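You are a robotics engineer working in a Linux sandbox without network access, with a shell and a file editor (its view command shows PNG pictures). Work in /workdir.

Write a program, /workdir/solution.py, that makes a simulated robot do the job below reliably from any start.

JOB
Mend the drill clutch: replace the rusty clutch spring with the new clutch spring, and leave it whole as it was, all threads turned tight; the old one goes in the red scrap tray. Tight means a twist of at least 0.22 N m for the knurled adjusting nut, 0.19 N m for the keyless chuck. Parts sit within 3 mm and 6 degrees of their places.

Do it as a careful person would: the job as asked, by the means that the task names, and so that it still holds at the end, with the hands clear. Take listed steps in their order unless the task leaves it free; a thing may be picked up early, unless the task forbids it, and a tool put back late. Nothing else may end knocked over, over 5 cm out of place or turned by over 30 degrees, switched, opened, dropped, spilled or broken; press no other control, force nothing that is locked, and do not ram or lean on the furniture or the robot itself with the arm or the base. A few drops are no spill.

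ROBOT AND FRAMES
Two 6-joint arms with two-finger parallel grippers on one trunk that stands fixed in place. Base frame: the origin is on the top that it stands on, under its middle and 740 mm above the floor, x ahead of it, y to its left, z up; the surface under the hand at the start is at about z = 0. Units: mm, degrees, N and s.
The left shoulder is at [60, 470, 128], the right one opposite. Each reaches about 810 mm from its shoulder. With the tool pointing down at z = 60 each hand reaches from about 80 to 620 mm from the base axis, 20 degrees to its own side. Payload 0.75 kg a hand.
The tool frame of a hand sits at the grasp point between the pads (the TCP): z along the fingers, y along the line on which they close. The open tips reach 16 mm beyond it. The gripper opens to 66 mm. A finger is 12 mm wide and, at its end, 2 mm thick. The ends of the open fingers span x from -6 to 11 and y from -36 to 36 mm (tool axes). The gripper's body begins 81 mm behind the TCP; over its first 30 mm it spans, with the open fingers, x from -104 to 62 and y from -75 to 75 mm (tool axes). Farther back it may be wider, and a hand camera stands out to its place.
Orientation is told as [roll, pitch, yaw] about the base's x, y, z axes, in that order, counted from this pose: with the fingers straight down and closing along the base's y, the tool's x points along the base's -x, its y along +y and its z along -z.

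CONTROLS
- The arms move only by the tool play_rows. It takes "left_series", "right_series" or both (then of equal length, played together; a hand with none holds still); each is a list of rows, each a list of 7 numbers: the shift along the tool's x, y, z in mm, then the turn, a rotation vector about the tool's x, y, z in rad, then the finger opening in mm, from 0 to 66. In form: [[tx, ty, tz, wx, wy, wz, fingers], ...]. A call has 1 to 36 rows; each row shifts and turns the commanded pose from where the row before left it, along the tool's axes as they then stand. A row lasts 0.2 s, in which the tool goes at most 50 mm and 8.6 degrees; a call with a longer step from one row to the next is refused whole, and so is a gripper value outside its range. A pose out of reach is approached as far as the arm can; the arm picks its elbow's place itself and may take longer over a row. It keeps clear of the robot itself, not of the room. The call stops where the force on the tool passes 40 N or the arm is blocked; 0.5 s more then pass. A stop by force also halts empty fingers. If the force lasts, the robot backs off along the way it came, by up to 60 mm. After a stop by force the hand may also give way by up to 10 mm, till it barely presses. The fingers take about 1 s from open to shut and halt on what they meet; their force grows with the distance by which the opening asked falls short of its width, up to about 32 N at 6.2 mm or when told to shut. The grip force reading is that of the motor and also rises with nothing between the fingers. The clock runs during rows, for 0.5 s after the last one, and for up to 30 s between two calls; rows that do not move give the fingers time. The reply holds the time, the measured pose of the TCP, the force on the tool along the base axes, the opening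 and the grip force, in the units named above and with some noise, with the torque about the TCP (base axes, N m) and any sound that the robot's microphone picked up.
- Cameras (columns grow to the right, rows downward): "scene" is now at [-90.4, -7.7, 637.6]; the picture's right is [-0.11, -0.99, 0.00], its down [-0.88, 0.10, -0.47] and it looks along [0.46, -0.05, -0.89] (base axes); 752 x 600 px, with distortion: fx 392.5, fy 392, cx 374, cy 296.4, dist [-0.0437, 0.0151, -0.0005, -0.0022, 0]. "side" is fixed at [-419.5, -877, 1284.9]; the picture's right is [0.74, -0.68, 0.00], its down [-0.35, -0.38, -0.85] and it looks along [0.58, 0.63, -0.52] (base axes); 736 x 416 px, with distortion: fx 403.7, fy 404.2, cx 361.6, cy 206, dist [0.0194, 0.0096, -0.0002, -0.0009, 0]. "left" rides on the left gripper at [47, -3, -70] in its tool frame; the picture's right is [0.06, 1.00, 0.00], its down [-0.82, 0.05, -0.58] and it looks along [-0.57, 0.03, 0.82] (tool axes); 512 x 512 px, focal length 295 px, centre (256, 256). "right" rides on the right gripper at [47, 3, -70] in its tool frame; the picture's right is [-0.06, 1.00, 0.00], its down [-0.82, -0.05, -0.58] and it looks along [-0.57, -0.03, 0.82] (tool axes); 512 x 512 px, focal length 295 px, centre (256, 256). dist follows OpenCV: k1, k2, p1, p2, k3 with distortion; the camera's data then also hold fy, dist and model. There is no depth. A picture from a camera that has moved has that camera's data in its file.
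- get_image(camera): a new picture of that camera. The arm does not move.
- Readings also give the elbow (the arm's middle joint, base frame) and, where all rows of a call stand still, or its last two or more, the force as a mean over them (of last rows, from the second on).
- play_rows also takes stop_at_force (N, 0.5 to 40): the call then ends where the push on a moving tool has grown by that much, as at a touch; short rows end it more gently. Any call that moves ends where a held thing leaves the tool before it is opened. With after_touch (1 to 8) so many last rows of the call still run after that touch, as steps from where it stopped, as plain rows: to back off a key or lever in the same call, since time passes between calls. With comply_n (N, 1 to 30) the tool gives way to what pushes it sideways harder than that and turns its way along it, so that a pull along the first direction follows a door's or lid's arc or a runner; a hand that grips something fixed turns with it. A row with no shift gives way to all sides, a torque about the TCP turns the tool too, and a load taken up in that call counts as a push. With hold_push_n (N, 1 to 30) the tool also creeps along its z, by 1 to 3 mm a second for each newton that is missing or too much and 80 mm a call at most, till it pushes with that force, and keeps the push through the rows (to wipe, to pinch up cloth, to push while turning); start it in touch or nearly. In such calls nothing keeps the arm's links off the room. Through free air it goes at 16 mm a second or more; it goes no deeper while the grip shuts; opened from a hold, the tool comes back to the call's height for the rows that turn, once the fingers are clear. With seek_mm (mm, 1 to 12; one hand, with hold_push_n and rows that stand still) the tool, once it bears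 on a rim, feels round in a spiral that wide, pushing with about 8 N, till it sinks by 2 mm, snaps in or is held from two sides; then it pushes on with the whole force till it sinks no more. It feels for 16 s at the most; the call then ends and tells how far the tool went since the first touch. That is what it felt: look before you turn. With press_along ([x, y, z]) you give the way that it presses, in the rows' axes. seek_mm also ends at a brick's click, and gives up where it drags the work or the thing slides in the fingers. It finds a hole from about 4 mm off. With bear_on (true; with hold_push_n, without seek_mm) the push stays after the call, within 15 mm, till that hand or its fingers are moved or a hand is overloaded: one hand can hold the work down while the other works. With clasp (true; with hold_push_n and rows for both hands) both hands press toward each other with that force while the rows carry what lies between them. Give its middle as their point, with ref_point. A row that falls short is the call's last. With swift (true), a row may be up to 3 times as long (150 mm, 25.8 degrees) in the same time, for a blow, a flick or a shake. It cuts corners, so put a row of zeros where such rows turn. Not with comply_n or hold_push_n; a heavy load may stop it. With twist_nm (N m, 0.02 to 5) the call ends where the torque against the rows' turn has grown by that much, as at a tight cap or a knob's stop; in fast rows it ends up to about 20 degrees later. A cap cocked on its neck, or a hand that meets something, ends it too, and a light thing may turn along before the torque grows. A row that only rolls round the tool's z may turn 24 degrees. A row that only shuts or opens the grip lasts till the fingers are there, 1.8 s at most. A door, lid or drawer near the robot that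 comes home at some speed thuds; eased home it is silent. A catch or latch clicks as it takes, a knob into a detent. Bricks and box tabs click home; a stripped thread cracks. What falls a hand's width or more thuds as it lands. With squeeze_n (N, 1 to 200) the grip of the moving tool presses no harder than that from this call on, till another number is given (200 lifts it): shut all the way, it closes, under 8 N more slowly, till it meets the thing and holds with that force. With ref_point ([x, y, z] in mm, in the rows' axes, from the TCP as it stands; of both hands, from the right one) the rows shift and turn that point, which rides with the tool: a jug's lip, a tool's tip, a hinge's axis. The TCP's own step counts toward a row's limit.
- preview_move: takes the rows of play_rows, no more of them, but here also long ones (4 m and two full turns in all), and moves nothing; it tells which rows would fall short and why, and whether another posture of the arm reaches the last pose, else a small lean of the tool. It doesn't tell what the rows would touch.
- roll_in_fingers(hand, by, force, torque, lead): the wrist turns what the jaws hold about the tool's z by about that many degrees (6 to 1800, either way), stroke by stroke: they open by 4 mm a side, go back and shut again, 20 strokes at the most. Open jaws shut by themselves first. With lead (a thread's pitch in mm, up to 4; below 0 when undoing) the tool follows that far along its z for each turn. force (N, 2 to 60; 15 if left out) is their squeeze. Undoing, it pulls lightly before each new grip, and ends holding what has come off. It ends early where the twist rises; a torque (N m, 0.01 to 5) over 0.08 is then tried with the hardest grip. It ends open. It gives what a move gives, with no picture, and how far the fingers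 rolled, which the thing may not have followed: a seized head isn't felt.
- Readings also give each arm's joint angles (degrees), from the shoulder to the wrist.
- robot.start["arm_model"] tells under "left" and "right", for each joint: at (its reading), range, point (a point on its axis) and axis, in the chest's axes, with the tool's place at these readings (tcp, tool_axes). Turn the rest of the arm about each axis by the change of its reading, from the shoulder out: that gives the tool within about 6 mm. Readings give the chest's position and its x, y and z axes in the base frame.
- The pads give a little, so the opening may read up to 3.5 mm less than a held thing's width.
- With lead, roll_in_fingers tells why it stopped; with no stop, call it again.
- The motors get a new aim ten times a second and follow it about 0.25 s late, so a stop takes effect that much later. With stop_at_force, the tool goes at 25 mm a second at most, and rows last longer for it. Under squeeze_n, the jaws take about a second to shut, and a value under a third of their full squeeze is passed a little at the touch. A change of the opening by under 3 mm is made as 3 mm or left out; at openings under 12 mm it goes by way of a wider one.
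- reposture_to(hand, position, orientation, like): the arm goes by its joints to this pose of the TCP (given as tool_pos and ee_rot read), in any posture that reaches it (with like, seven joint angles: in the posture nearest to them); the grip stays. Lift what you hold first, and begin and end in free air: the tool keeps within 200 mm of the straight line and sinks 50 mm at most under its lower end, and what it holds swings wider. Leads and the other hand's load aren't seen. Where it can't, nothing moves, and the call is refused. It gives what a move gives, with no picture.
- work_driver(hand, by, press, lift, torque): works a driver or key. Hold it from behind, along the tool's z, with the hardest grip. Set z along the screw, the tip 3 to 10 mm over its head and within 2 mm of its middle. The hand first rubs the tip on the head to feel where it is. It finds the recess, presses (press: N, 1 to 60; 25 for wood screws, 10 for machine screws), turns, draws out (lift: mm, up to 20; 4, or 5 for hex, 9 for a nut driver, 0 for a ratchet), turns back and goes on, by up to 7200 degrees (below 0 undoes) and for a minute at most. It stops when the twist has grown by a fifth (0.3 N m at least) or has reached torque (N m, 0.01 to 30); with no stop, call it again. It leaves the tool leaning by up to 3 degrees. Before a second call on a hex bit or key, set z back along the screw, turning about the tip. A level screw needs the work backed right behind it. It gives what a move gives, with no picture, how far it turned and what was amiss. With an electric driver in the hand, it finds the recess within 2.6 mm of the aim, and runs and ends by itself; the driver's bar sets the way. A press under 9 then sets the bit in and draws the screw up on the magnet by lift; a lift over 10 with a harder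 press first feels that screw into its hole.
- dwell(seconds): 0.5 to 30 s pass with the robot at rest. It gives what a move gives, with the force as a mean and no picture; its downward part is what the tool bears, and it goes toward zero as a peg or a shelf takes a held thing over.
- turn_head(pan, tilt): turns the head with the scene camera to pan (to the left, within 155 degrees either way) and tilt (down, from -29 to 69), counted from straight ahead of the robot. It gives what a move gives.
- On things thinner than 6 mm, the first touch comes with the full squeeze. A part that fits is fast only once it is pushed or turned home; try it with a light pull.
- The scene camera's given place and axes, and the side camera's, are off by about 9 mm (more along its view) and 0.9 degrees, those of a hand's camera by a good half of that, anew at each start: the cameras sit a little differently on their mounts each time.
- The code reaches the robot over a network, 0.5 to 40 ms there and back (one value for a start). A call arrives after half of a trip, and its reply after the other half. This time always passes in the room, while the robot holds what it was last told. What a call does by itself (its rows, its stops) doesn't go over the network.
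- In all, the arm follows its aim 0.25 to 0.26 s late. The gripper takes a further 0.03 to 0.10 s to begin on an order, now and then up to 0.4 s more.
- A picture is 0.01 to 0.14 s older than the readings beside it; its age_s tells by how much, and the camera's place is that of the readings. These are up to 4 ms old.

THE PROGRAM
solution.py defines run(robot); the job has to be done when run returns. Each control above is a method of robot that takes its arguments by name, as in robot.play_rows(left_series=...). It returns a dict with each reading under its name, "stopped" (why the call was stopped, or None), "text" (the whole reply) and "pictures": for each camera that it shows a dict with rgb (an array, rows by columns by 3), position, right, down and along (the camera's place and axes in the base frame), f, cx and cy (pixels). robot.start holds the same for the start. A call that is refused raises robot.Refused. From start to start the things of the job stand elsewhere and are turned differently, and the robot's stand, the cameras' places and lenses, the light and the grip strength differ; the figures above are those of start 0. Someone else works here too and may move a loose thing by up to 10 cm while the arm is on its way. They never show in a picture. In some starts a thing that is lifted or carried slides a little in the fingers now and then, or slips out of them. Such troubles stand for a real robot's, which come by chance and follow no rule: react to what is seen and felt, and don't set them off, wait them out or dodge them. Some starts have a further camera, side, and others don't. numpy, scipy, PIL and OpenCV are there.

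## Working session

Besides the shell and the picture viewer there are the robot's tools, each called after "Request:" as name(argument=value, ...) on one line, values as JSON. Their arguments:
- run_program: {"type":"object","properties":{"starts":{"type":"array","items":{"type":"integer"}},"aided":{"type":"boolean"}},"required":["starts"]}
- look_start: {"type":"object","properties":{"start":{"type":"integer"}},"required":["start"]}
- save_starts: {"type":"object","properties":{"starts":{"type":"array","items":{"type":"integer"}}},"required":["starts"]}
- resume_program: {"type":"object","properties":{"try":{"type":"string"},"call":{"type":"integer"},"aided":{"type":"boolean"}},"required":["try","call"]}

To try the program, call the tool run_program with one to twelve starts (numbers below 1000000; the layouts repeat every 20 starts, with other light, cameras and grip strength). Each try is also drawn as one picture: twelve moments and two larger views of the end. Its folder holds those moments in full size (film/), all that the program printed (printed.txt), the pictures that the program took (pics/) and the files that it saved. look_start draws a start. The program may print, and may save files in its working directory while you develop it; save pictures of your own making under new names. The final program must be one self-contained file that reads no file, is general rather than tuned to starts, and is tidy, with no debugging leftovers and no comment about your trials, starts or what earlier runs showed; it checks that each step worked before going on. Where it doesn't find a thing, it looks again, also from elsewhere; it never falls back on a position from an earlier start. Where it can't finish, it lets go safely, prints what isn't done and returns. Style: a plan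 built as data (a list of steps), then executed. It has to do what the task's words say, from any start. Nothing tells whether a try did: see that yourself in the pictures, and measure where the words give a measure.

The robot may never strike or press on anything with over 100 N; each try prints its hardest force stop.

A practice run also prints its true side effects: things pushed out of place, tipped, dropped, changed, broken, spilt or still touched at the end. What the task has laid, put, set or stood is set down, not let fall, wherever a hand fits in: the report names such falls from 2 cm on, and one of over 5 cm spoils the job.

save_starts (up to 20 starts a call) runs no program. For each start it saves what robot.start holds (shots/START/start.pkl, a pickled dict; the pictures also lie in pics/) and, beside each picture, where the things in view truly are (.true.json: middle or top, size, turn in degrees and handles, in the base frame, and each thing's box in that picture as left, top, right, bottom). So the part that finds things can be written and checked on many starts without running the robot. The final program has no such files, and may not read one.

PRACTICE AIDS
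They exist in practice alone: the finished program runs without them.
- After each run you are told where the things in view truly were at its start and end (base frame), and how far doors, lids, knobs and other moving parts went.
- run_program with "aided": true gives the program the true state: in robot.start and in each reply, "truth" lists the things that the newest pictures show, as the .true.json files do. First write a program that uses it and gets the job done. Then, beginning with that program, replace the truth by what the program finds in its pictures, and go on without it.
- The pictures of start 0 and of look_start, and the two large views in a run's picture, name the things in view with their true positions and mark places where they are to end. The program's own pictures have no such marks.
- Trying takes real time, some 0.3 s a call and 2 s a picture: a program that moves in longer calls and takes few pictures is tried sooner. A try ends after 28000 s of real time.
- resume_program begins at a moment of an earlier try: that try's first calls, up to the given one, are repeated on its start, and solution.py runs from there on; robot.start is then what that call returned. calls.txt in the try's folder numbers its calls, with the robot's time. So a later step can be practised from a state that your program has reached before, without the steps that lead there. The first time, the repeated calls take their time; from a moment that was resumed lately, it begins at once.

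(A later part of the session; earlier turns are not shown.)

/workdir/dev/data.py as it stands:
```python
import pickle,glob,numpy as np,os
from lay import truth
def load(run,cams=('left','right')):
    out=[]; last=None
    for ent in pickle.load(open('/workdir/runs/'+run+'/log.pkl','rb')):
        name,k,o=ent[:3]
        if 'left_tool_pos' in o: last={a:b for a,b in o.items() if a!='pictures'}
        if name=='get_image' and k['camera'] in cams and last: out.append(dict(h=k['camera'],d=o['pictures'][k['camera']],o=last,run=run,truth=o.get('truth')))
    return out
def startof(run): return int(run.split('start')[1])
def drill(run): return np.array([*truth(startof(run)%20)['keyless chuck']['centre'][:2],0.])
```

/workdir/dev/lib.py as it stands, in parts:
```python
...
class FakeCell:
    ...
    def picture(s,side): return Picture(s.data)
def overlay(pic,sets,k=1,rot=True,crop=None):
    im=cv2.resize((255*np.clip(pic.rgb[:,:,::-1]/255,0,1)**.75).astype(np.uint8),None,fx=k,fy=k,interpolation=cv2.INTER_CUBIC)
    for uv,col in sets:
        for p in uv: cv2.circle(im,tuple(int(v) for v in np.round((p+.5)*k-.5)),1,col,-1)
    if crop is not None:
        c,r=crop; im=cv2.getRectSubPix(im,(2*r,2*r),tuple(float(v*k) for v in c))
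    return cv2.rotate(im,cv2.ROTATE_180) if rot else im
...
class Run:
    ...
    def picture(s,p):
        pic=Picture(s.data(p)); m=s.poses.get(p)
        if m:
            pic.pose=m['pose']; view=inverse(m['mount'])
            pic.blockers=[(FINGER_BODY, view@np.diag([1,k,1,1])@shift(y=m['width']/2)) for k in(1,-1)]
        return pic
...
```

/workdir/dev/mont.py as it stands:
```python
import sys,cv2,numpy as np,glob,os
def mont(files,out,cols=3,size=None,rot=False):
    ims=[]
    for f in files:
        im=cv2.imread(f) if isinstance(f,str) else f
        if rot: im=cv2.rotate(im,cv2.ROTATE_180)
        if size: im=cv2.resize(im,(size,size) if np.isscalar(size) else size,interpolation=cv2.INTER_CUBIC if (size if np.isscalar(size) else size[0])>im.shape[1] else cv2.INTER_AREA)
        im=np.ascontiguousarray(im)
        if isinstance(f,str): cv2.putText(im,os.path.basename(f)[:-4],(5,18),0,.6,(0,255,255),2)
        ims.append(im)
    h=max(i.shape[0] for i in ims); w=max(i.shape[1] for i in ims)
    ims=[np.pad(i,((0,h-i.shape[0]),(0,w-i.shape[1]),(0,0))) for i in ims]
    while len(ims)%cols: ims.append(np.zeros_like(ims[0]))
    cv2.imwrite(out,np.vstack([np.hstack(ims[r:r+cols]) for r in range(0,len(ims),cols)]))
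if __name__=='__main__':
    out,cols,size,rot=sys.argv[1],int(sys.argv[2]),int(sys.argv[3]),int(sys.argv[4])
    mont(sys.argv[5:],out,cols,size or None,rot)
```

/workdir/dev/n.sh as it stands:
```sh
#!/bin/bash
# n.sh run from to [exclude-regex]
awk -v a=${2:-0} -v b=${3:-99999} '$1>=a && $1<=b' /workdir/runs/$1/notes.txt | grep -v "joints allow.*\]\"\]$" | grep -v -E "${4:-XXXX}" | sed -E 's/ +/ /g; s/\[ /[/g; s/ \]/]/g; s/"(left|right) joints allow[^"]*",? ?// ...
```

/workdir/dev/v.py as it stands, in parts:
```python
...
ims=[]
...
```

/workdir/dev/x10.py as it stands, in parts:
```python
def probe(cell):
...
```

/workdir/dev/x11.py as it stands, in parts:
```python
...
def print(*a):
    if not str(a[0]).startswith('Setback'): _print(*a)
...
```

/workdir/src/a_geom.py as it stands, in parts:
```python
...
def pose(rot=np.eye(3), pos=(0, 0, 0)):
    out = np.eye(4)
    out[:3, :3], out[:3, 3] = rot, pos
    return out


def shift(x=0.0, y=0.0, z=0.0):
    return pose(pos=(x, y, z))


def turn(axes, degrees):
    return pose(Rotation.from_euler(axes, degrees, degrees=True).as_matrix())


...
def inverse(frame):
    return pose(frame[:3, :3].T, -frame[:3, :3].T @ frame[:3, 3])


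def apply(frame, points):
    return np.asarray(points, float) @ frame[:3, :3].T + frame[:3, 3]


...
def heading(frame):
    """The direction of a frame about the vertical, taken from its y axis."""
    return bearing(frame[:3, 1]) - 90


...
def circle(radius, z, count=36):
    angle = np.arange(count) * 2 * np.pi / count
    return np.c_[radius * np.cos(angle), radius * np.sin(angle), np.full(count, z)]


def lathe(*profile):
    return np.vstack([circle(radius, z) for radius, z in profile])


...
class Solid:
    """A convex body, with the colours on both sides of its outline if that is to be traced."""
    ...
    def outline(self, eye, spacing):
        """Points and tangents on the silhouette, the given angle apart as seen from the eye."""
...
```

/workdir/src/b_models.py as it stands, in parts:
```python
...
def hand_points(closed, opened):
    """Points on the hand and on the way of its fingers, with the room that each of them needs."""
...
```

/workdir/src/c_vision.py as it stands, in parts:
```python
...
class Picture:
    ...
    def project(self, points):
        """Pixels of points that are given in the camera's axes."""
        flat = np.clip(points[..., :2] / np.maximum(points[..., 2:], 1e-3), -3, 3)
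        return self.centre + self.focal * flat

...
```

Request:
run_program(starts=[1,3,5,7,10,13], aided=true)

```text
start 1: the program ran to its end; ended at 1370 s after 745 calls; force stops 0; side effects: rw chuck on the floor; rw chuck was dropped, not set down; rw nut was dropped, not set down; picture: runs/056_start1/film.png
truly, at the start (base frame, mm): clutch spring middle [220.0, 87.0, 12.0], turned -72.0 degrees; clutch collar middle [280.0, -100.0, 154.0], turned -90.0 degrees; keyless chuck middle [280.0, -100.0, 206.0], turned -90.0 degrees; red scrap tray top [290.0, -300.0, 4.0], turned -90.0 degrees; scrap tray middle [290.0, -300.0, 13.0], turned -90.0 degrees
truly, at the end (base frame, mm): clutch spring middle [220.0, 87.0, 12.0], turned -72.0 degrees; knurled adjusting nut middle [105.0, -173.0, 6.0], turned -146.0 degrees; clutch collar middle [328.0, 285.0, 20.0], turned 79.0 degrees; keyless chuck middle [-421.0, 454.0, -719.0], turned 158.0 degrees; rusty clutch spring middle [280.0, -100.0, 148.0], turned -90.0 degrees; red scrap tray top [290.0, -300.0, 4.0], turned -90.0 degrees; scrap tray middle [290.0, -300.0, 13.0], turned -90.0 degrees
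chuck 4 FAILED
The new spring is in, the drill is whole and tight, and the old spring is scrapped.
clock 1370.3 calls 745 pics 230 cpu 330 MB 392

start 3: the program ran to its end; ended at 1390 s after 806 calls; force stops 0; side effects: rw nut on the floor; rw chuck was dropped, not set down; rw nut was dropped, not set down; picture: runs/056_start3/film.png
truly, at the start (base frame, mm): clutch spring middle [162.0, 99.0, 12.0], turned -98.0 degrees; clutch collar middle [180.0, -50.0, 154.0], turned -90.0 degrees; keyless chuck middle [180.0, -50.0, 206.0], turned -90.0 degrees; red scrap tray top [190.0, -250.0, 4.0], turned -90.0 degrees; scrap tray middle [190.0, -250.0, 13.0], turned -90.0 degrees; leaflet middle [523.0, 180.0, 133.0], turned -83.0 degrees
truly, at the end (base frame, mm): clutch spring middle [162.0, 99.0, 12.0], turned -98.0 degrees; clutch collar middle [42.0, -218.0, 20.0], turned 59.0 degrees; keyless chuck middle [372.0, -295.0, 32.0], turned -138.0 degrees; rusty clutch spring middle [180.0, -50.0, 148.0], turned -90.0 degrees; red scrap tray top [190.0, -250.0, 4.0], turned -90.0 degrees; scrap tray middle [190.0, -250.0, 13.0], turned -90.0 degrees; leaflet middle [524.0, 180.0, 133.0], turned -83.0 degrees
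adjusting nut 2 FAILED
The new spring is in, the drill is whole and tight, and the old spring is scrapped.
clock 1389.9 calls 806 pics 253 cpu 275 MB 458

start 5: the program ran to its end; ended at 476 s after 245 calls; force stops 0; side effects: none; picture: runs/056_start5/film.png
truly, at the start (base frame, mm): clutch spring middle [246.0, 335.0, 12.0], turned -105.0 degrees; clutch collar middle [180.0, 100.0, 154.0], turned -90.0 degrees; keyless chuck middle [180.0, 100.0, 206.0], turned -90.0 degrees; red scrap tray top [190.0, -100.0, 4.0], turned -90.0 degrees; leaflet middle [458.0, 399.0, 133.0], turned -95.0 degrees; spares tray middle [246.0, 335.0, 6.0], turned -105.0 degrees
truly, at the end (base frame, mm): clutch spring middle [246.0, 335.0, 12.0], turned -105.0 degrees; clutch collar middle [180.0, 100.0, 154.0], turned -90.0 degrees; keyless chuck middle [86.0, 2.0, 21.0], turned 147.0 degrees; red scrap tray top [190.0, -100.0, 4.0], turned -90.0 degrees; leaflet middle [458.0, 399.0, 133.0], turned -95.0 degrees; spares tray middle [246.0, 335.0, 6.0], turned -105.0 degrees
chuck 2 FAILED
Could not drop collar: it went wrong again and again.
Not done: drop collar; unscrew the adjusting nut; drop nut.
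clock 475.5 calls 244 pics 61 cpu 154 MB 295

start 7: the program ran to its end; ended at 1555 s after 739 calls; force stops 0; side effects: rw chuck was dropped, not set down; rw nut was dropped, not set down; picture: runs/056_start7/film.png
truly, at the start (base frame, mm): clutch spring middle [275.0, 213.0, 12.0], turned -60.0 degrees; clutch collar middle [180.0, 50.0, 154.0], turned -90.0 degrees; keyless chuck middle [180.0, 50.0, 206.0], turned -90.0 degrees; red scrap tray top [190.0, -150.0, 4.0], turned -90.0 degrees; spares tray middle [275.0, 213.0, 6.0], turned -60.0 degrees; leaflet middle [511.0, 344.0, 133.0], turned -101.0 degrees
truly, at the end (base frame, mm): clutch spring middle [275.0, 213.0, 12.0], turned -60.0 degrees; knurled adjusting nut middle [74.0, -8.0, 6.0], turned 48.0 degrees; clutch collar middle [24.0, 217.0, 20.0], turned 15.0 degrees; keyless chuck middle [91.0, 31.0, 32.0], turned 131.0 degrees; rusty clutch spring middle [180.0, 50.0, 148.0], turned -90.0 degrees; red scrap tray top [189.0, -150.0, 4.0], turned -90.0 degrees; leaflet middle [553.0, 346.0, 133.0], turned -93.0 degrees; spares tray middle [275.0, 213.0, 6.0], turned -60.0 degrees
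chuck 2 FAILED
adjusting nut 2 FAILED
The new spring is in, the drill is whole and tight, and the old spring is scrapped.
clock 1554.9 calls 739 pics 246 cpu 508 MB 451

start 10: the program ran to its end; ended at 1147 s after 606 calls; force stops 0; side effects: rw chuck was dropped, not set down; rw nut was dropped, not set down; picture: runs/056_start10/film.png
truly, at the start (base frame, mm): clutch spring middle [330.0, 254.0, 12.0], turned -68.0 degrees; clutch collar middle [230.0, 50.0, 154.0], turned -90.0 degrees; keyless chuck middle [230.0, 50.0, 206.0], turned -90.0 degrees; red scrap tray top [240.0, -150.0, 4.0], turned -90.0 degrees; spares tray middle [330.0, 254.0, 6.0], turned -68.0 degrees; leaflet middle [585.0, 335.0, 133.0], turned -79.0 degrees
truly, at the end (base frame, mm): clutch spring middle [330.0, 254.0, 12.0], turned -68.0 degrees; knurled adjusting nut middle [332.0, 626.0, 6.0], turned -151.0 degrees; clutch collar middle [175.0, 243.0, 20.0], turned -27.0 degrees; keyless chuck middle [55.0, 185.0, 32.0], turned -33.0 degrees; rusty clutch spring middle [230.0, 50.0, 148.0], turned -90.0 degrees; red scrap tray top [240.0, -150.0, 4.0], turned -90.0 degrees; spares tray middle [330.0, 254.0, 6.0], turned -68.0 degrees; leaflet middle [585.0, 335.0, 133.0], turned -79.0 degrees
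The new spring is in, the drill is whole and tight, and the old spring is scrapped.
clock 1146.9 calls 606 pics 169 cpu 244 MB 350

start 13: the program ran to its end; ended at 1271 s after 684 calls; force stops 0; side effects: rw chuck on the floor; rw nut was dropped, not set down; rw chuck was dropped, not set down; picture: runs/056_start13/film.png
truly, at the start (base frame, mm): clutch spring middle [202.0, 156.0, 12.0], turned -93.0 degrees; clutch collar middle [280.0, 0.0, 154.0], turned -90.0 degrees; keyless chuck middle [280.0, 0.0, 206.0], turned -90.0 degrees; red scrap tray top [290.0, -200.0, 4.0], turned -90.0 degrees; leaflet middle [499.0, 336.0, 133.0], turned -100.0 degrees; scrap tray middle [290.0, -200.0, 13.0], turned -90.0 degrees
truly, at the end (base frame, mm): clutch spring middle [204.0, 156.0, 12.0], turned -92.0 degrees; knurled adjusting nut middle [328.0, 214.0, 6.0], turned -57.0 degrees; clutch collar middle [301.0, 333.0, 20.0], turned -82.0 degrees; keyless chuck middle [-793.0, 96.0, -719.0], turned -78.0 degrees; rusty clutch spring middle [280.0, 0.0, 148.0], turned -90.0 degrees; red scrap tray top [290.0, -200.0, 4.0], turned -90.0 degrees; leaflet middle [499.0, 336.0, 133.0], turned -100.0 degrees; scrap tray middle [290.0, -200.0, 13.0], turned -90.0 degrees
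chuck 0 FAILED
The new spring is in, the drill is whole and tight, and the old spring is scrapped.
clock 1271.3 calls 684 pics 204 cpu 293 MB 390
```

```bash
cd /workdir; for s in 1 3 5 7 10 13; do echo "== $s"; grep -E "DROP|SKEW|RESULT|MISHAP" runs/056_start$s/notes.txt | awk '{$2="";$3="";print}' | sed -E 's/ +/ /g; s/the commanded p.*//' | cut -c1-130 | awk '{k=$0; sub(/^[^ ]+ /,"",k); if (k==p) n++; else {if(n) print "   x" n+1; n=0; print}; p=k}'; done
```

```text
== 1
122.6 DROP chuck [ 88.5 -181.8 0. ]
140.4 SKEW chuck 28 excess 5.90
219.5 RESULT chuck ok 95 0
242.8 DROP chuck [ 330.1 -235.2 0. ]
265.0 SKEW chuck 14 excess 1.30
266.3 MISHAP the chuck is not seen upright in the fingers
336.6 RESULT chuck ok 92 1
360.2 DROP chuck [234.7 -33.1 0. ]
447.5 MISHAP the chuck is not seen on the bench, so it may be on the spindle
466.0 MISHAP the chuck is not seen on the spindle
547.9 MISHAP the chuck is not seen on the bench, so it may be on the spindle
563.7 MISHAP the chuck is not seen on the spindle
642.8 MISHAP the chuck is not seen on the bench, so it may be on the spindle
658.0 MISHAP the chuck is not seen on the spindle
736.0 MISHAP the chuck is not seen on the bench, so it may be on the spindle
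751.7 MISHAP the chuck is not seen on the spindle
831.0 MISHAP the chuck is not seen on the bench, so it may be on the spindle
831.0 RESULT chuck FAILED 468 9
856.9 DROP collar [ 398.3 -136.3 0. ]
880.6 MISHAP the collar is no longer where it was
962.7 SKEW collar 14 excess -0.60
1032.6 RESULT collar ok 176 1
1052.8 DROP collar [119.7 -26.4 0. ]
1085.6 RESULT collar ok 33 0
1192.2 DROP adjusting nut [ 362.6 -170.5 0. ]
1228.6 RESULT adjusting nut ok 35 0
1252.9 DROP adjusting nut [129.6 -52.6 0. ]
1278.0 RESULT adjusting nut ok 23 0
1300.4 DROP adjusting nut [ 173.5 -124.8 0. ]
1364.9 RESULT adjusting nut ok 63 0
== 3
121.4 DROP chuck [366.9 -85. 0. ]
213.2 SKEW chuck 28 excess 0.90
214.9 MISHAP the right arm was stopped: stopped in row 4 (right hand): the held thing left the tool; 
321.4 RESULT chuck ok 198 1
345.0 DROP chuck [ 169.6 -221.6 0. ]
379.5 RESULT chuck ok 32 0
403.9 DROP chuck [ 226.2 -176.7 0. ]
527.9 MISHAP the chuck is no longer where it was
547.0 SKEW chuck 28 excess 7.20
548.4 MISHAP the chuck is not seen upright in the fingers
620.3 RESULT chuck ok 215 2
638.2 DROP collar [116.4 18.4 0. ]
663.0 MISHAP the collar is no longer where it was
   x2
735.8 SKEW collar 14 excess -0.40
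804.0 RESULT collar ok 166 2
828.6 DROP collar [ 63. -19.4 0. ]
857.3 SKEW collar 14 excess -0.70
924.9 RESULT collar ok 96 0
1024.1 DROP adjusting nut [ 224.1 -118.9 0. ]
1084.4 RESULT adjusting nut ok 58 0
1107.2 DROP adjusting nut [271.6 -29.3 0. ]
1156.5 MISHAP the adjusting nut is not seen on the bench, so it may be on the spindle
1171.3 MISHAP the fingers missed the adjusting nut
1213.2 MISHAP the adjusting nut is not seen on the bench, so it may be on the spindle
1228.1 MISHAP the fingers missed the adjusting nut
1270.2 MISHAP the adjusting nut is not seen on the bench, so it may be on the spindle
1285.0 MISHAP the fingers missed the adjusting nut
1327.4 MISHAP the adjusting nut is not seen on the bench, so it may be on the spindle
1342.5 MISHAP the fingers missed the adjusting nut
1384.8 MISHAP the adjusting nut is not seen on the bench, so it may be on the spindle
1384.8 RESULT adjusting nut FAILED 276 9
== 5
121.5 DROP chuck [271.1 166.6 0. ]
161.1 SKEW chuck 28 excess -0.20
244.0 RESULT chuck ok 121 0
266.5 DROP chuck [127.3 22. 0. ]
385.2 MISHAP reposture_to was refused: it found no way there; nothing moved
442.3 MISHAP the left arm was stopped: out of reach
   x8
453.1 RESULT chuck FAILED 185 9
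454.6 MISHAP the left arm was stopped: out of reach
== 7
122.5 DROP chuck [308.2 91.6 0. ]
219.9 MISHAP the hands find no room at the chuck
349.7 MISHAP the chuck is no longer where it was
   x5
860.3 MISHAP the chuck is not seen on the bench, so it may be on the spindle
877.3 MISHAP the chuck is not seen on the spindle
982.7 SKEW chuck 28 excess -0.90
1087.3 RESULT chuck ok 963 8
1110.7 DROP chuck [105.6 25.8 0. ]
1114.4 MISHAP the hands find no room at the chuck
   x9
1142.6 RESULT chuck FAILED 30 9
1163.7 DROP collar [86.7 50.7 0. ]
1196.3 MISHAP the hands find no room at the collar
1227.7 RESULT collar ok 64 1
1248.7 DROP collar [308. 212.5 0. ]
1303.6 SKEW collar 14 excess -0.40
1376.2 RESULT collar ok 128 0
1473.6 DROP adjusting nut [281.4 33.4 0. ]
1511.6 RESULT adjusting nut ok 36 0
1535.5 DROP adjusting nut [ 85.9 -18.2 0. ]
1538.3 MISHAP the hands find no room at the adjusting nut
   x9
1549.3 RESULT adjusting nut FAILED 12 9
== 10
124.5 DROP chuck [119.3 61. 0. ]
164.6 RESULT chuck ok 38 0
187.3 DROP chuck [ 311.1 -116.2 0. ]
368.9 SKEW chuck 14 excess 0.50
446.5 RESULT chuck ok 257 0
468.7 DROP chuck [101.8 -67.3 0. ]
576.0 SKEW chuck 28 excess 6.30
577.3 MISHAP the chuck is not seen upright in the fingers
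662.6 RESULT chuck ok 192 1
682.7 DROP collar [141.2 -27.5 0. ]
721.9 RESULT collar ok 39 0
742.9 DROP collar [266.9 -76.4 0. ]
812.3 SKEW collar 14 excess -0.10
889.3 RESULT collar ok 146 0
992.8 DROP adjusting nut [141.4 51.7 0. ]
1028.3 RESULT adjusting nut ok 34 0
1050.4 DROP adjusting nut [328.4 -34.4 0. ]
1082.4 RESULT adjusting nut ok 30 0
1103.1 DROP adjusting nut [113.6 -85.6 0. ]
1142.7 RESULT adjusting nut ok 38 0
== 13
117.4 MISHAP the left arm was stopped: stopped in row 7 (left hand): the held thing left the tool; 
165.3 SKEW chuck 28 excess 5.60
204.2 MISHAP the right arm was stopped: stopped in row 4 (right hand): the held thing left the tool; 
289.7 DROP chuck [140.8 130.7 0. ]
377.9 MISHAP the chuck is not seen on the bench, so it may be on the spindle
391.7 MISHAP the chuck is not seen on the spindle
472.8 MISHAP the chuck is not seen on the bench, so it may be on the spindle
487.6 MISHAP the chuck is not seen on the spindle
554.3 MISHAP the chuck is not seen on the bench, so it may be on the spindle
568.8 MISHAP the chuck is not seen on the spindle
640.2 MISHAP the chuck is not seen on the bench, so it may be on the spindle
654.9 MISHAP the chuck is not seen on the spindle
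726.1 MISHAP the chuck is not seen on the bench, so it may be on the spindle
726.1 RESULT chuck FAILED 435 9
752.4 DROP collar [126.8 106.9 0. ]
767.4 SKEW collar 15 excess 0.00
842.0 RESULT collar ok 90 0
848.4 MISHAP the collar is no longer where it was
870.2 DROP collar [168.6 56.7 0. ]
945.6 SKEW collar 14 excess -0.60
1023.1 RESULT collar ok 153 0
1125.6 DROP adjusting nut [297. 75.6 0. ]
1151.5 RESULT adjusting nut ok 24 0
1173.8 DROP adjusting nut [191.6 48. 0. ]
1211.5 RESULT adjusting nut ok 36 0
1236.0 DROP adjusting nut [301.3 93.9 0. ]
1266.6 RESULT adjusting nut ok 29 0
```

```bash
cd /workdir && W=210 bash dev/n.sh 056_start5 372 446 "drill [0-9]|tray|resting|spot" | cut -c1-330 | head -50
```

```text
 377.8 c187 p52 move left 31 [86.4 -14.5 65.9] miss [-1.3 -0.9 -0.7] [0.1 -0.2 0.2 -0.1 -0.1 -0.]
 377.8 c188 p53 found chuck 1.46 [88.4 -9.5 20.8] 90.00 -122.00
 382.9 c189 p53 fingers 61.60 61.90 [86.1 -13.7 64.3]
 383.7 c190 p53 settle left [85.1 -12.9 51.6] miss [0.4 0.1 0.] [0. -0.1 0.3 0.4 -0.3 -0.4] trim [0. 0. 0.]
 383.7 c191 p54 match chuck 0.45 [105.1 17.2 20.8] [106.3 19.1 20.8]
 385.2 c192 p54 move left 4 [86.8 -11.3 25.2] miss [0.9 -0.1 -0.5] [-0.1 -0.2 0.2 0.2 -0.2 -0.]
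 385.2 c193 p55 match chuck 0.52 [106.3 19.1 20.8] [105.8 19. 20.4]
 385.2 c193 p55 MISHAP reposture_to was refused: it found no way there; nothing moved
 386.2 c194 p55 fingers 66.00 65.80 [86.9 -11.2 24.7]
 391.6 c196 p55 move left 20 [85.2 50.7 204.8] miss [-0.6 1.5 1.8] [0.2 0.2 -0. 0.3 -0.3 -0.4]
 391.6 c197 p56 found chuck 1.47 [89.1 -8.7 20.8] 90.00 -126.00
 396.8 c198 p56 move left 7 [81.2 118.7 291.3] miss [-0.5 -0.4 1.3] [0. 0.1 0.2 -0.1 0. -0.]
 396.8 c199 p57 found chuck 1.49 [91.1 -6.7 20.8] 90.00 -126.00
 410.3 c200 p57 move left 7 [227. 82.7 289.7] miss [1.2 0.2 -0.3] [-0.2 -0.2 0.2 -0.1 -0.2 0.1]
 410.3 c201 p58 found chuck 1.49 [88.9 -9.5 20.8] 90.00 -122.00
 425.5 c202 p58 move left 7 [276. 234.5 291.1] miss [-1.1 0.3 1.1] [0.3 0.2 -0. 0.2 -0.1 -0.1]
 436.2 c204 p59 move left 15 [-128.5 208.6 286.7] miss [-2.3 -1.8 -3.3] [0.2 -0.8 0.2 0.1 0.1 -0.2]
 436.2 c205 p60 found chuck 1.50 [91.6 -8.2 20.8] 90.00 -122.00
 442.3 c206 p60 TEXT ["left hand out of reach, approached as far as the arm can: row 4 (row 4: the arm would meet the robot's body; short by 4.0 mm and 0.0 degrees)"]
 442.3 c206 p60 move left 13 [-93. 107.8 287.5] miss [-186. 180.4 -4.1] [0. 0. 0. 0. 0. 0.] out of reach
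 442.3 c206 p60 MISHAP the left arm was stopped: out of reach
 443.9 c208 p60 TEXT ["left hand out of reach, approached as far as the arm can: row 1 (row 1: the arm would meet the robot's body; short by 26.0 mm and 4.0 degrees)"]
 443.9 c208 p60 move left 11 [-92.4 107. 287.9] miss [-178.2 57.8 84.9] [0. 0. 0. 0. 0. 0.] out of reach
 443.9 c208 p60 MISHAP the left arm was stopped: out of reach
 445.4 c210 p60 TEXT ["left hand out of reach, approached as far as the arm can: row 1 (row 1: the arm would meet the robot's body; short by 27.0 mm and 4.0 degrees)"]
 445.4 c210 p60 move left 11 [-92.4 107.1 288.1] miss [-178.2 57.9 85.1] [0. 0. 0. 0. 0. 0.] out of reach
 445.4 c210 p60 MISHAP the left arm was stopped: out of reach
```

```bash
cd /workdir && grep -E "found|roomiest|MISHAP|TRUTH keyless| match chuck" runs/056_start7/notes.txt | awk '$1>120 && $1<520' | cut -c1-170 | sed -E 's/ +/ /g' | head -50
```

```text
 122.5 c73 p15 TRUTH keyless chuck [265.0, 397.0, 21.0] [-8.0, 50.0] tilt 90 yaw -161.00
 159.2 c85 p20 found chuck 1.33 [262.8 402.7 20.8] 90.00 -70.00
 214.1 c100 p27 found chuck 1.49 [360. -5. 30.6] 90.00 -178.00
 219.9 c102 p28 MISHAP the hands find no room at the chuck
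 250.4 c110 p32 found chuck 1.30 [419.5 167.8 20.8] 90.00 -13.00
 331.3 c131 p42 roomiest left 217.16 1.30 [416.6 167. 12.8] roll -125.30 lean -0.00 fall 90.00
 349.7 c136 p44 match chuck 0.21 [388.8 174.9 20.8] [383. 181. 20.8]
 349.7 c136 p44 MISHAP the chuck is no longer where it was
 441.4 c164 p57 found chuck 1.36 [411.5 172.5 20.8] 90.00 167.00
 441.4 c164 p57 roomiest left 77.96 1.23 [412.9 171.8 23.1] roll -167.15 lean -40.00 fall 90.00
 465.2 c174 p59 match chuck 0.35 [442.2 165.5 20.8] [455.3 169.4 20.8]
 466.9 c177 p60 match chuck 0.18 [455.3 169.4 20.8] [456.5 174.5 20.8]
 466.9 c177 p60 MISHAP the chuck is no longer where it was
```

```bash
cd /workdir && grep -E "TRUTH keyless" runs/056_start7/notes.txt | cut -c1-120 | head -5; cat dev/v.py; cd dev; python3 - <<'EOF'
from lib import *
R=Run('056_start7'); ims=[]
for p,pos in ((20,(262.8,402.7,20.8)),(27,(360,-5,30.6)),(32,(419.5,167.8,20.8)),(57,(411.5,172.5,20.8)),(44,(416,167,20.8)),(21,(262.8,402.7,20.8))):
    pic=R.picture(p); uv=pic.project(apply(inverse(pic.pose),np.array([pos])))
    im=overlay(pic,[(uv,(0,0,255))],rot=False); cv2.circle(im,tuple(uv[0].astype(int)),40,(0,0,255)); ims.append(cv2.rotate(im,cv2.ROTATE_180))
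mont(ims,'/tmp/a.png',3)
EOF
```

```text
   1.3 c1   p-1      TRUTH keyless chuck [180.0, 50.0, 206.0] [174.0, 237.0] tilt 0 yaw -90.00
  60.2 c39  p13      TRUTH keyless chuck [180.0, 50.0, 207.0] [175.0, 238.0] tilt 0 yaw -131.00
  71.5 c44  p13      TRUTH keyless chuck [180.0, 50.0, 208.0] [176.0, 239.0] tilt 0 yaw -172.00
  82.8 c49  p13      TRUTH keyless chuck [180.0, 50.0, 209.0] [178.0, 241.0] tilt 0 yaw 148.00
  93.9 c54  p13      TRUTH keyless chuck [180.0, 50.0, 210.0] [179.0, 242.0] tilt 0 yaw 107.00
from lib import *
# v.py cols run p p ... [run p ...]
ims=[]
for a in sys.argv[2:]:
    if 'start' in a: R=Run(a); continue
    p=int(a); pic=R.picture(p)
    sets=[(rims(pic,PARTS[n],T),(255,0,255)) for q,n,T,_ in R.show if q==p][-1:]
    im=np.ascontiguousarray(overlay(pic,sets,k=2,crop=((256,215),200))); cv2.putText(im,R.name[:3]+'_'+R.name[9:]+':'+a,(5,18),0,.6,(0,255,255),2); ims.append(im)
mont(ims,'/workdir/pics/a.png',int(sys.argv[1]))
```

View /tmp/a.png

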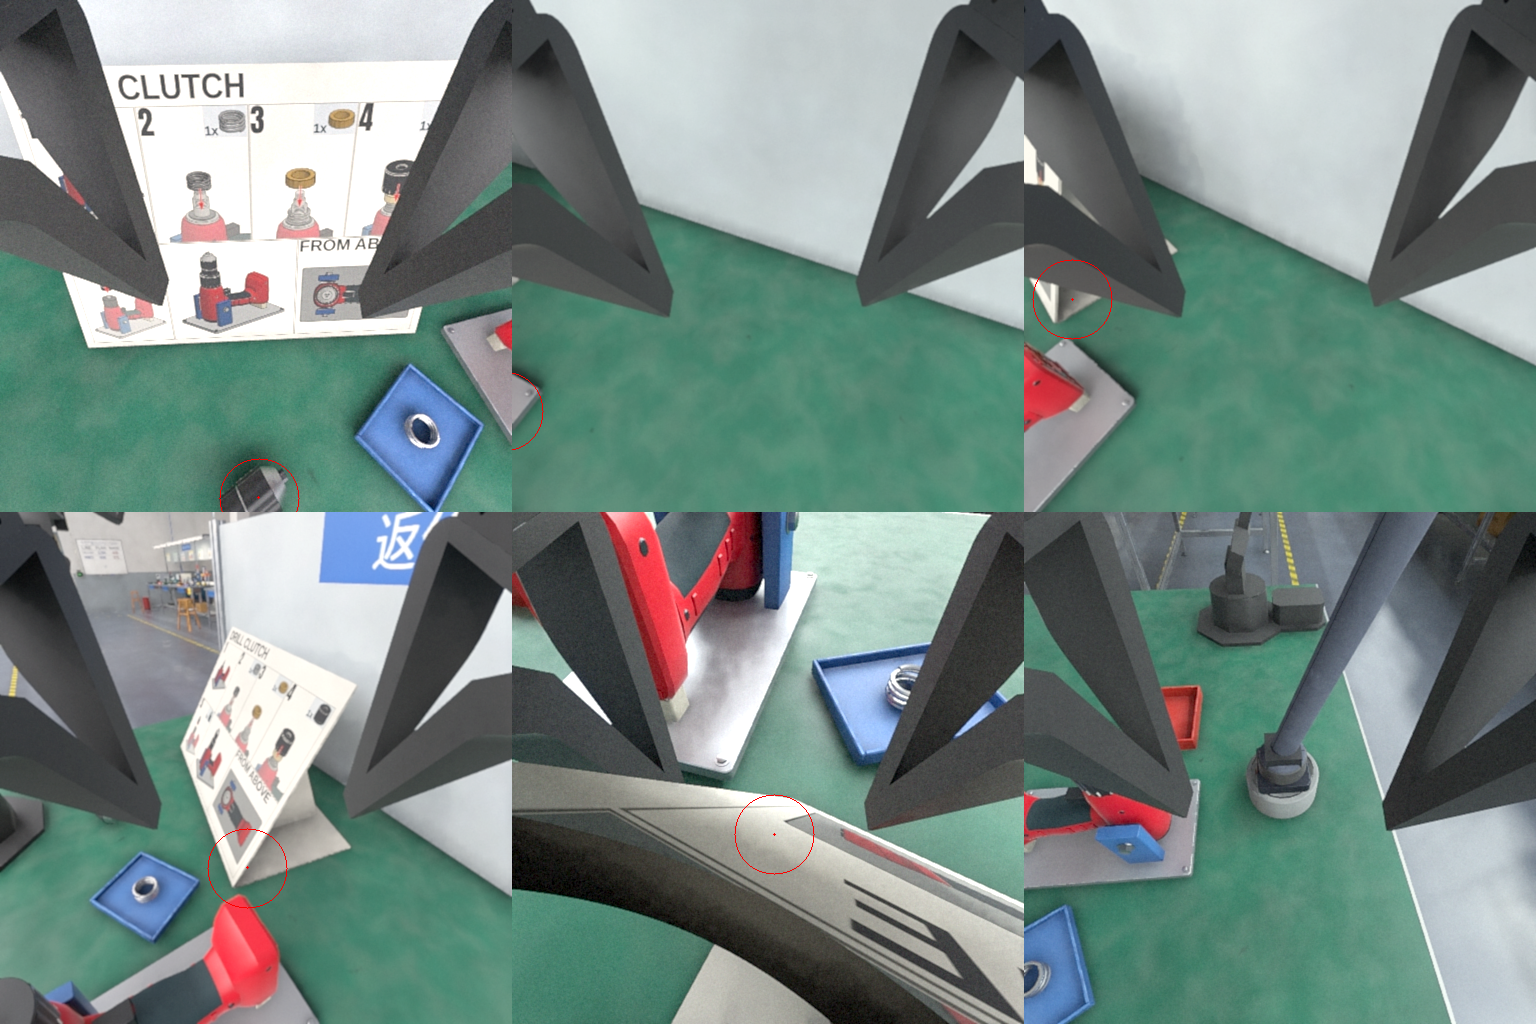

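```bash
cd /workdir/dev; cat > an75.py <<'EOF'
from lib import *
ims=[]
M=[Solid(lathe((50, 0), (50, 120)) - [10, 0, 0]),Solid(np.r_[lathe((28, 0), (28, 120)) - [10, 0, 0],lathe((28, 0), (28, 580)) - [170, 0, 0]])]
for name in ('056_start7','056_start5','056_start13'):
    R=Run(name); c=[]
    for p,m in R.poses.items():
        if m['drill'] is None: continue
        l=apply(inverse(m['pose']),np.array([[-10,0,60.]]))[0]
        if l[2]>50 and np.abs(l[:2]/l[2]).max()<0.35: c.append((l[2],p))
    c.sort()
    for _,p in (c[0],c[len(c)//2]):
        pic=R.picture(p); m=R.poses[p]
        # base frame from the truth of the drill axis
        t={'056_start7':(180,50),'056_start5':(180,100),'056_start13':(280,0)}[name]
        B=m['drill']@turn('z',0); F=inverse(m['drill']); 
        yaw=heading(m['drill']); base=m['drill']@turn('z',-round(yaw/90)*90)@shift(-t[0],-t[1],0)
        sets=[(pic.project(apply(inverse(pic.pose)@base,s.outline(apply(inverse(base),pic.pose[:3,3]),0.01)[0])),col) for s,col in zip(M,[(0,0,255),(0,255,255)])]
        sets+=[(pic.project(apply(inverse(pic.pose)@base,circle(r,z,40)-[10,0,0])),(255,0,255)) for r,z in ((40,0),(40,30))]
        ims.append(overlay(pic,sets))
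mont(ims,'/tmp/a.png',3)
EOF
python3 an75.py; python3 - <<'EOF'
from lib import *
o=pickle.load(open('/workdir/runs/055_start1/probe.pkl','rb')); import re
pts=hand_points(0,66)[:,:3]
ok=np.array([apply(x[3],pts) for x in o if 'every row' in x[4]])
for lo in range(0,260,20):
    P=ok.reshape(-1,3); P=P[(P[:,2]>=lo)&(P[:,2]<lo+20)]
    cx=-10-max(0,lo+10-120)*160/460
    print(lo,len(P),np.sort(np.hypot(P[:,0]-cx,P[:,1]))[:4].round())
EOF
```

```text
0 8058 [57. 58. 60. 60.]
20 3926 [53. 54. 56. 57.]
40 1661 [47. 54. 57. 57.]
60 2488 [43. 48. 49. 50.]
80 3698 [41. 42. 42. 43.]
100 3571 [27. 30. 32. 33.]
120 4587 [30. 32. 39. 40.]
140 2114 [30. 33. 35. 39.]
160 1625 [28. 36. 40. 40.]
180 1717 [40. 48. 50. 51.]
200 639 [37. 44. 46. 59.]
220 1001 [51. 53. 56. 59.]
240 174 [70. 78. 92. 98.]
```

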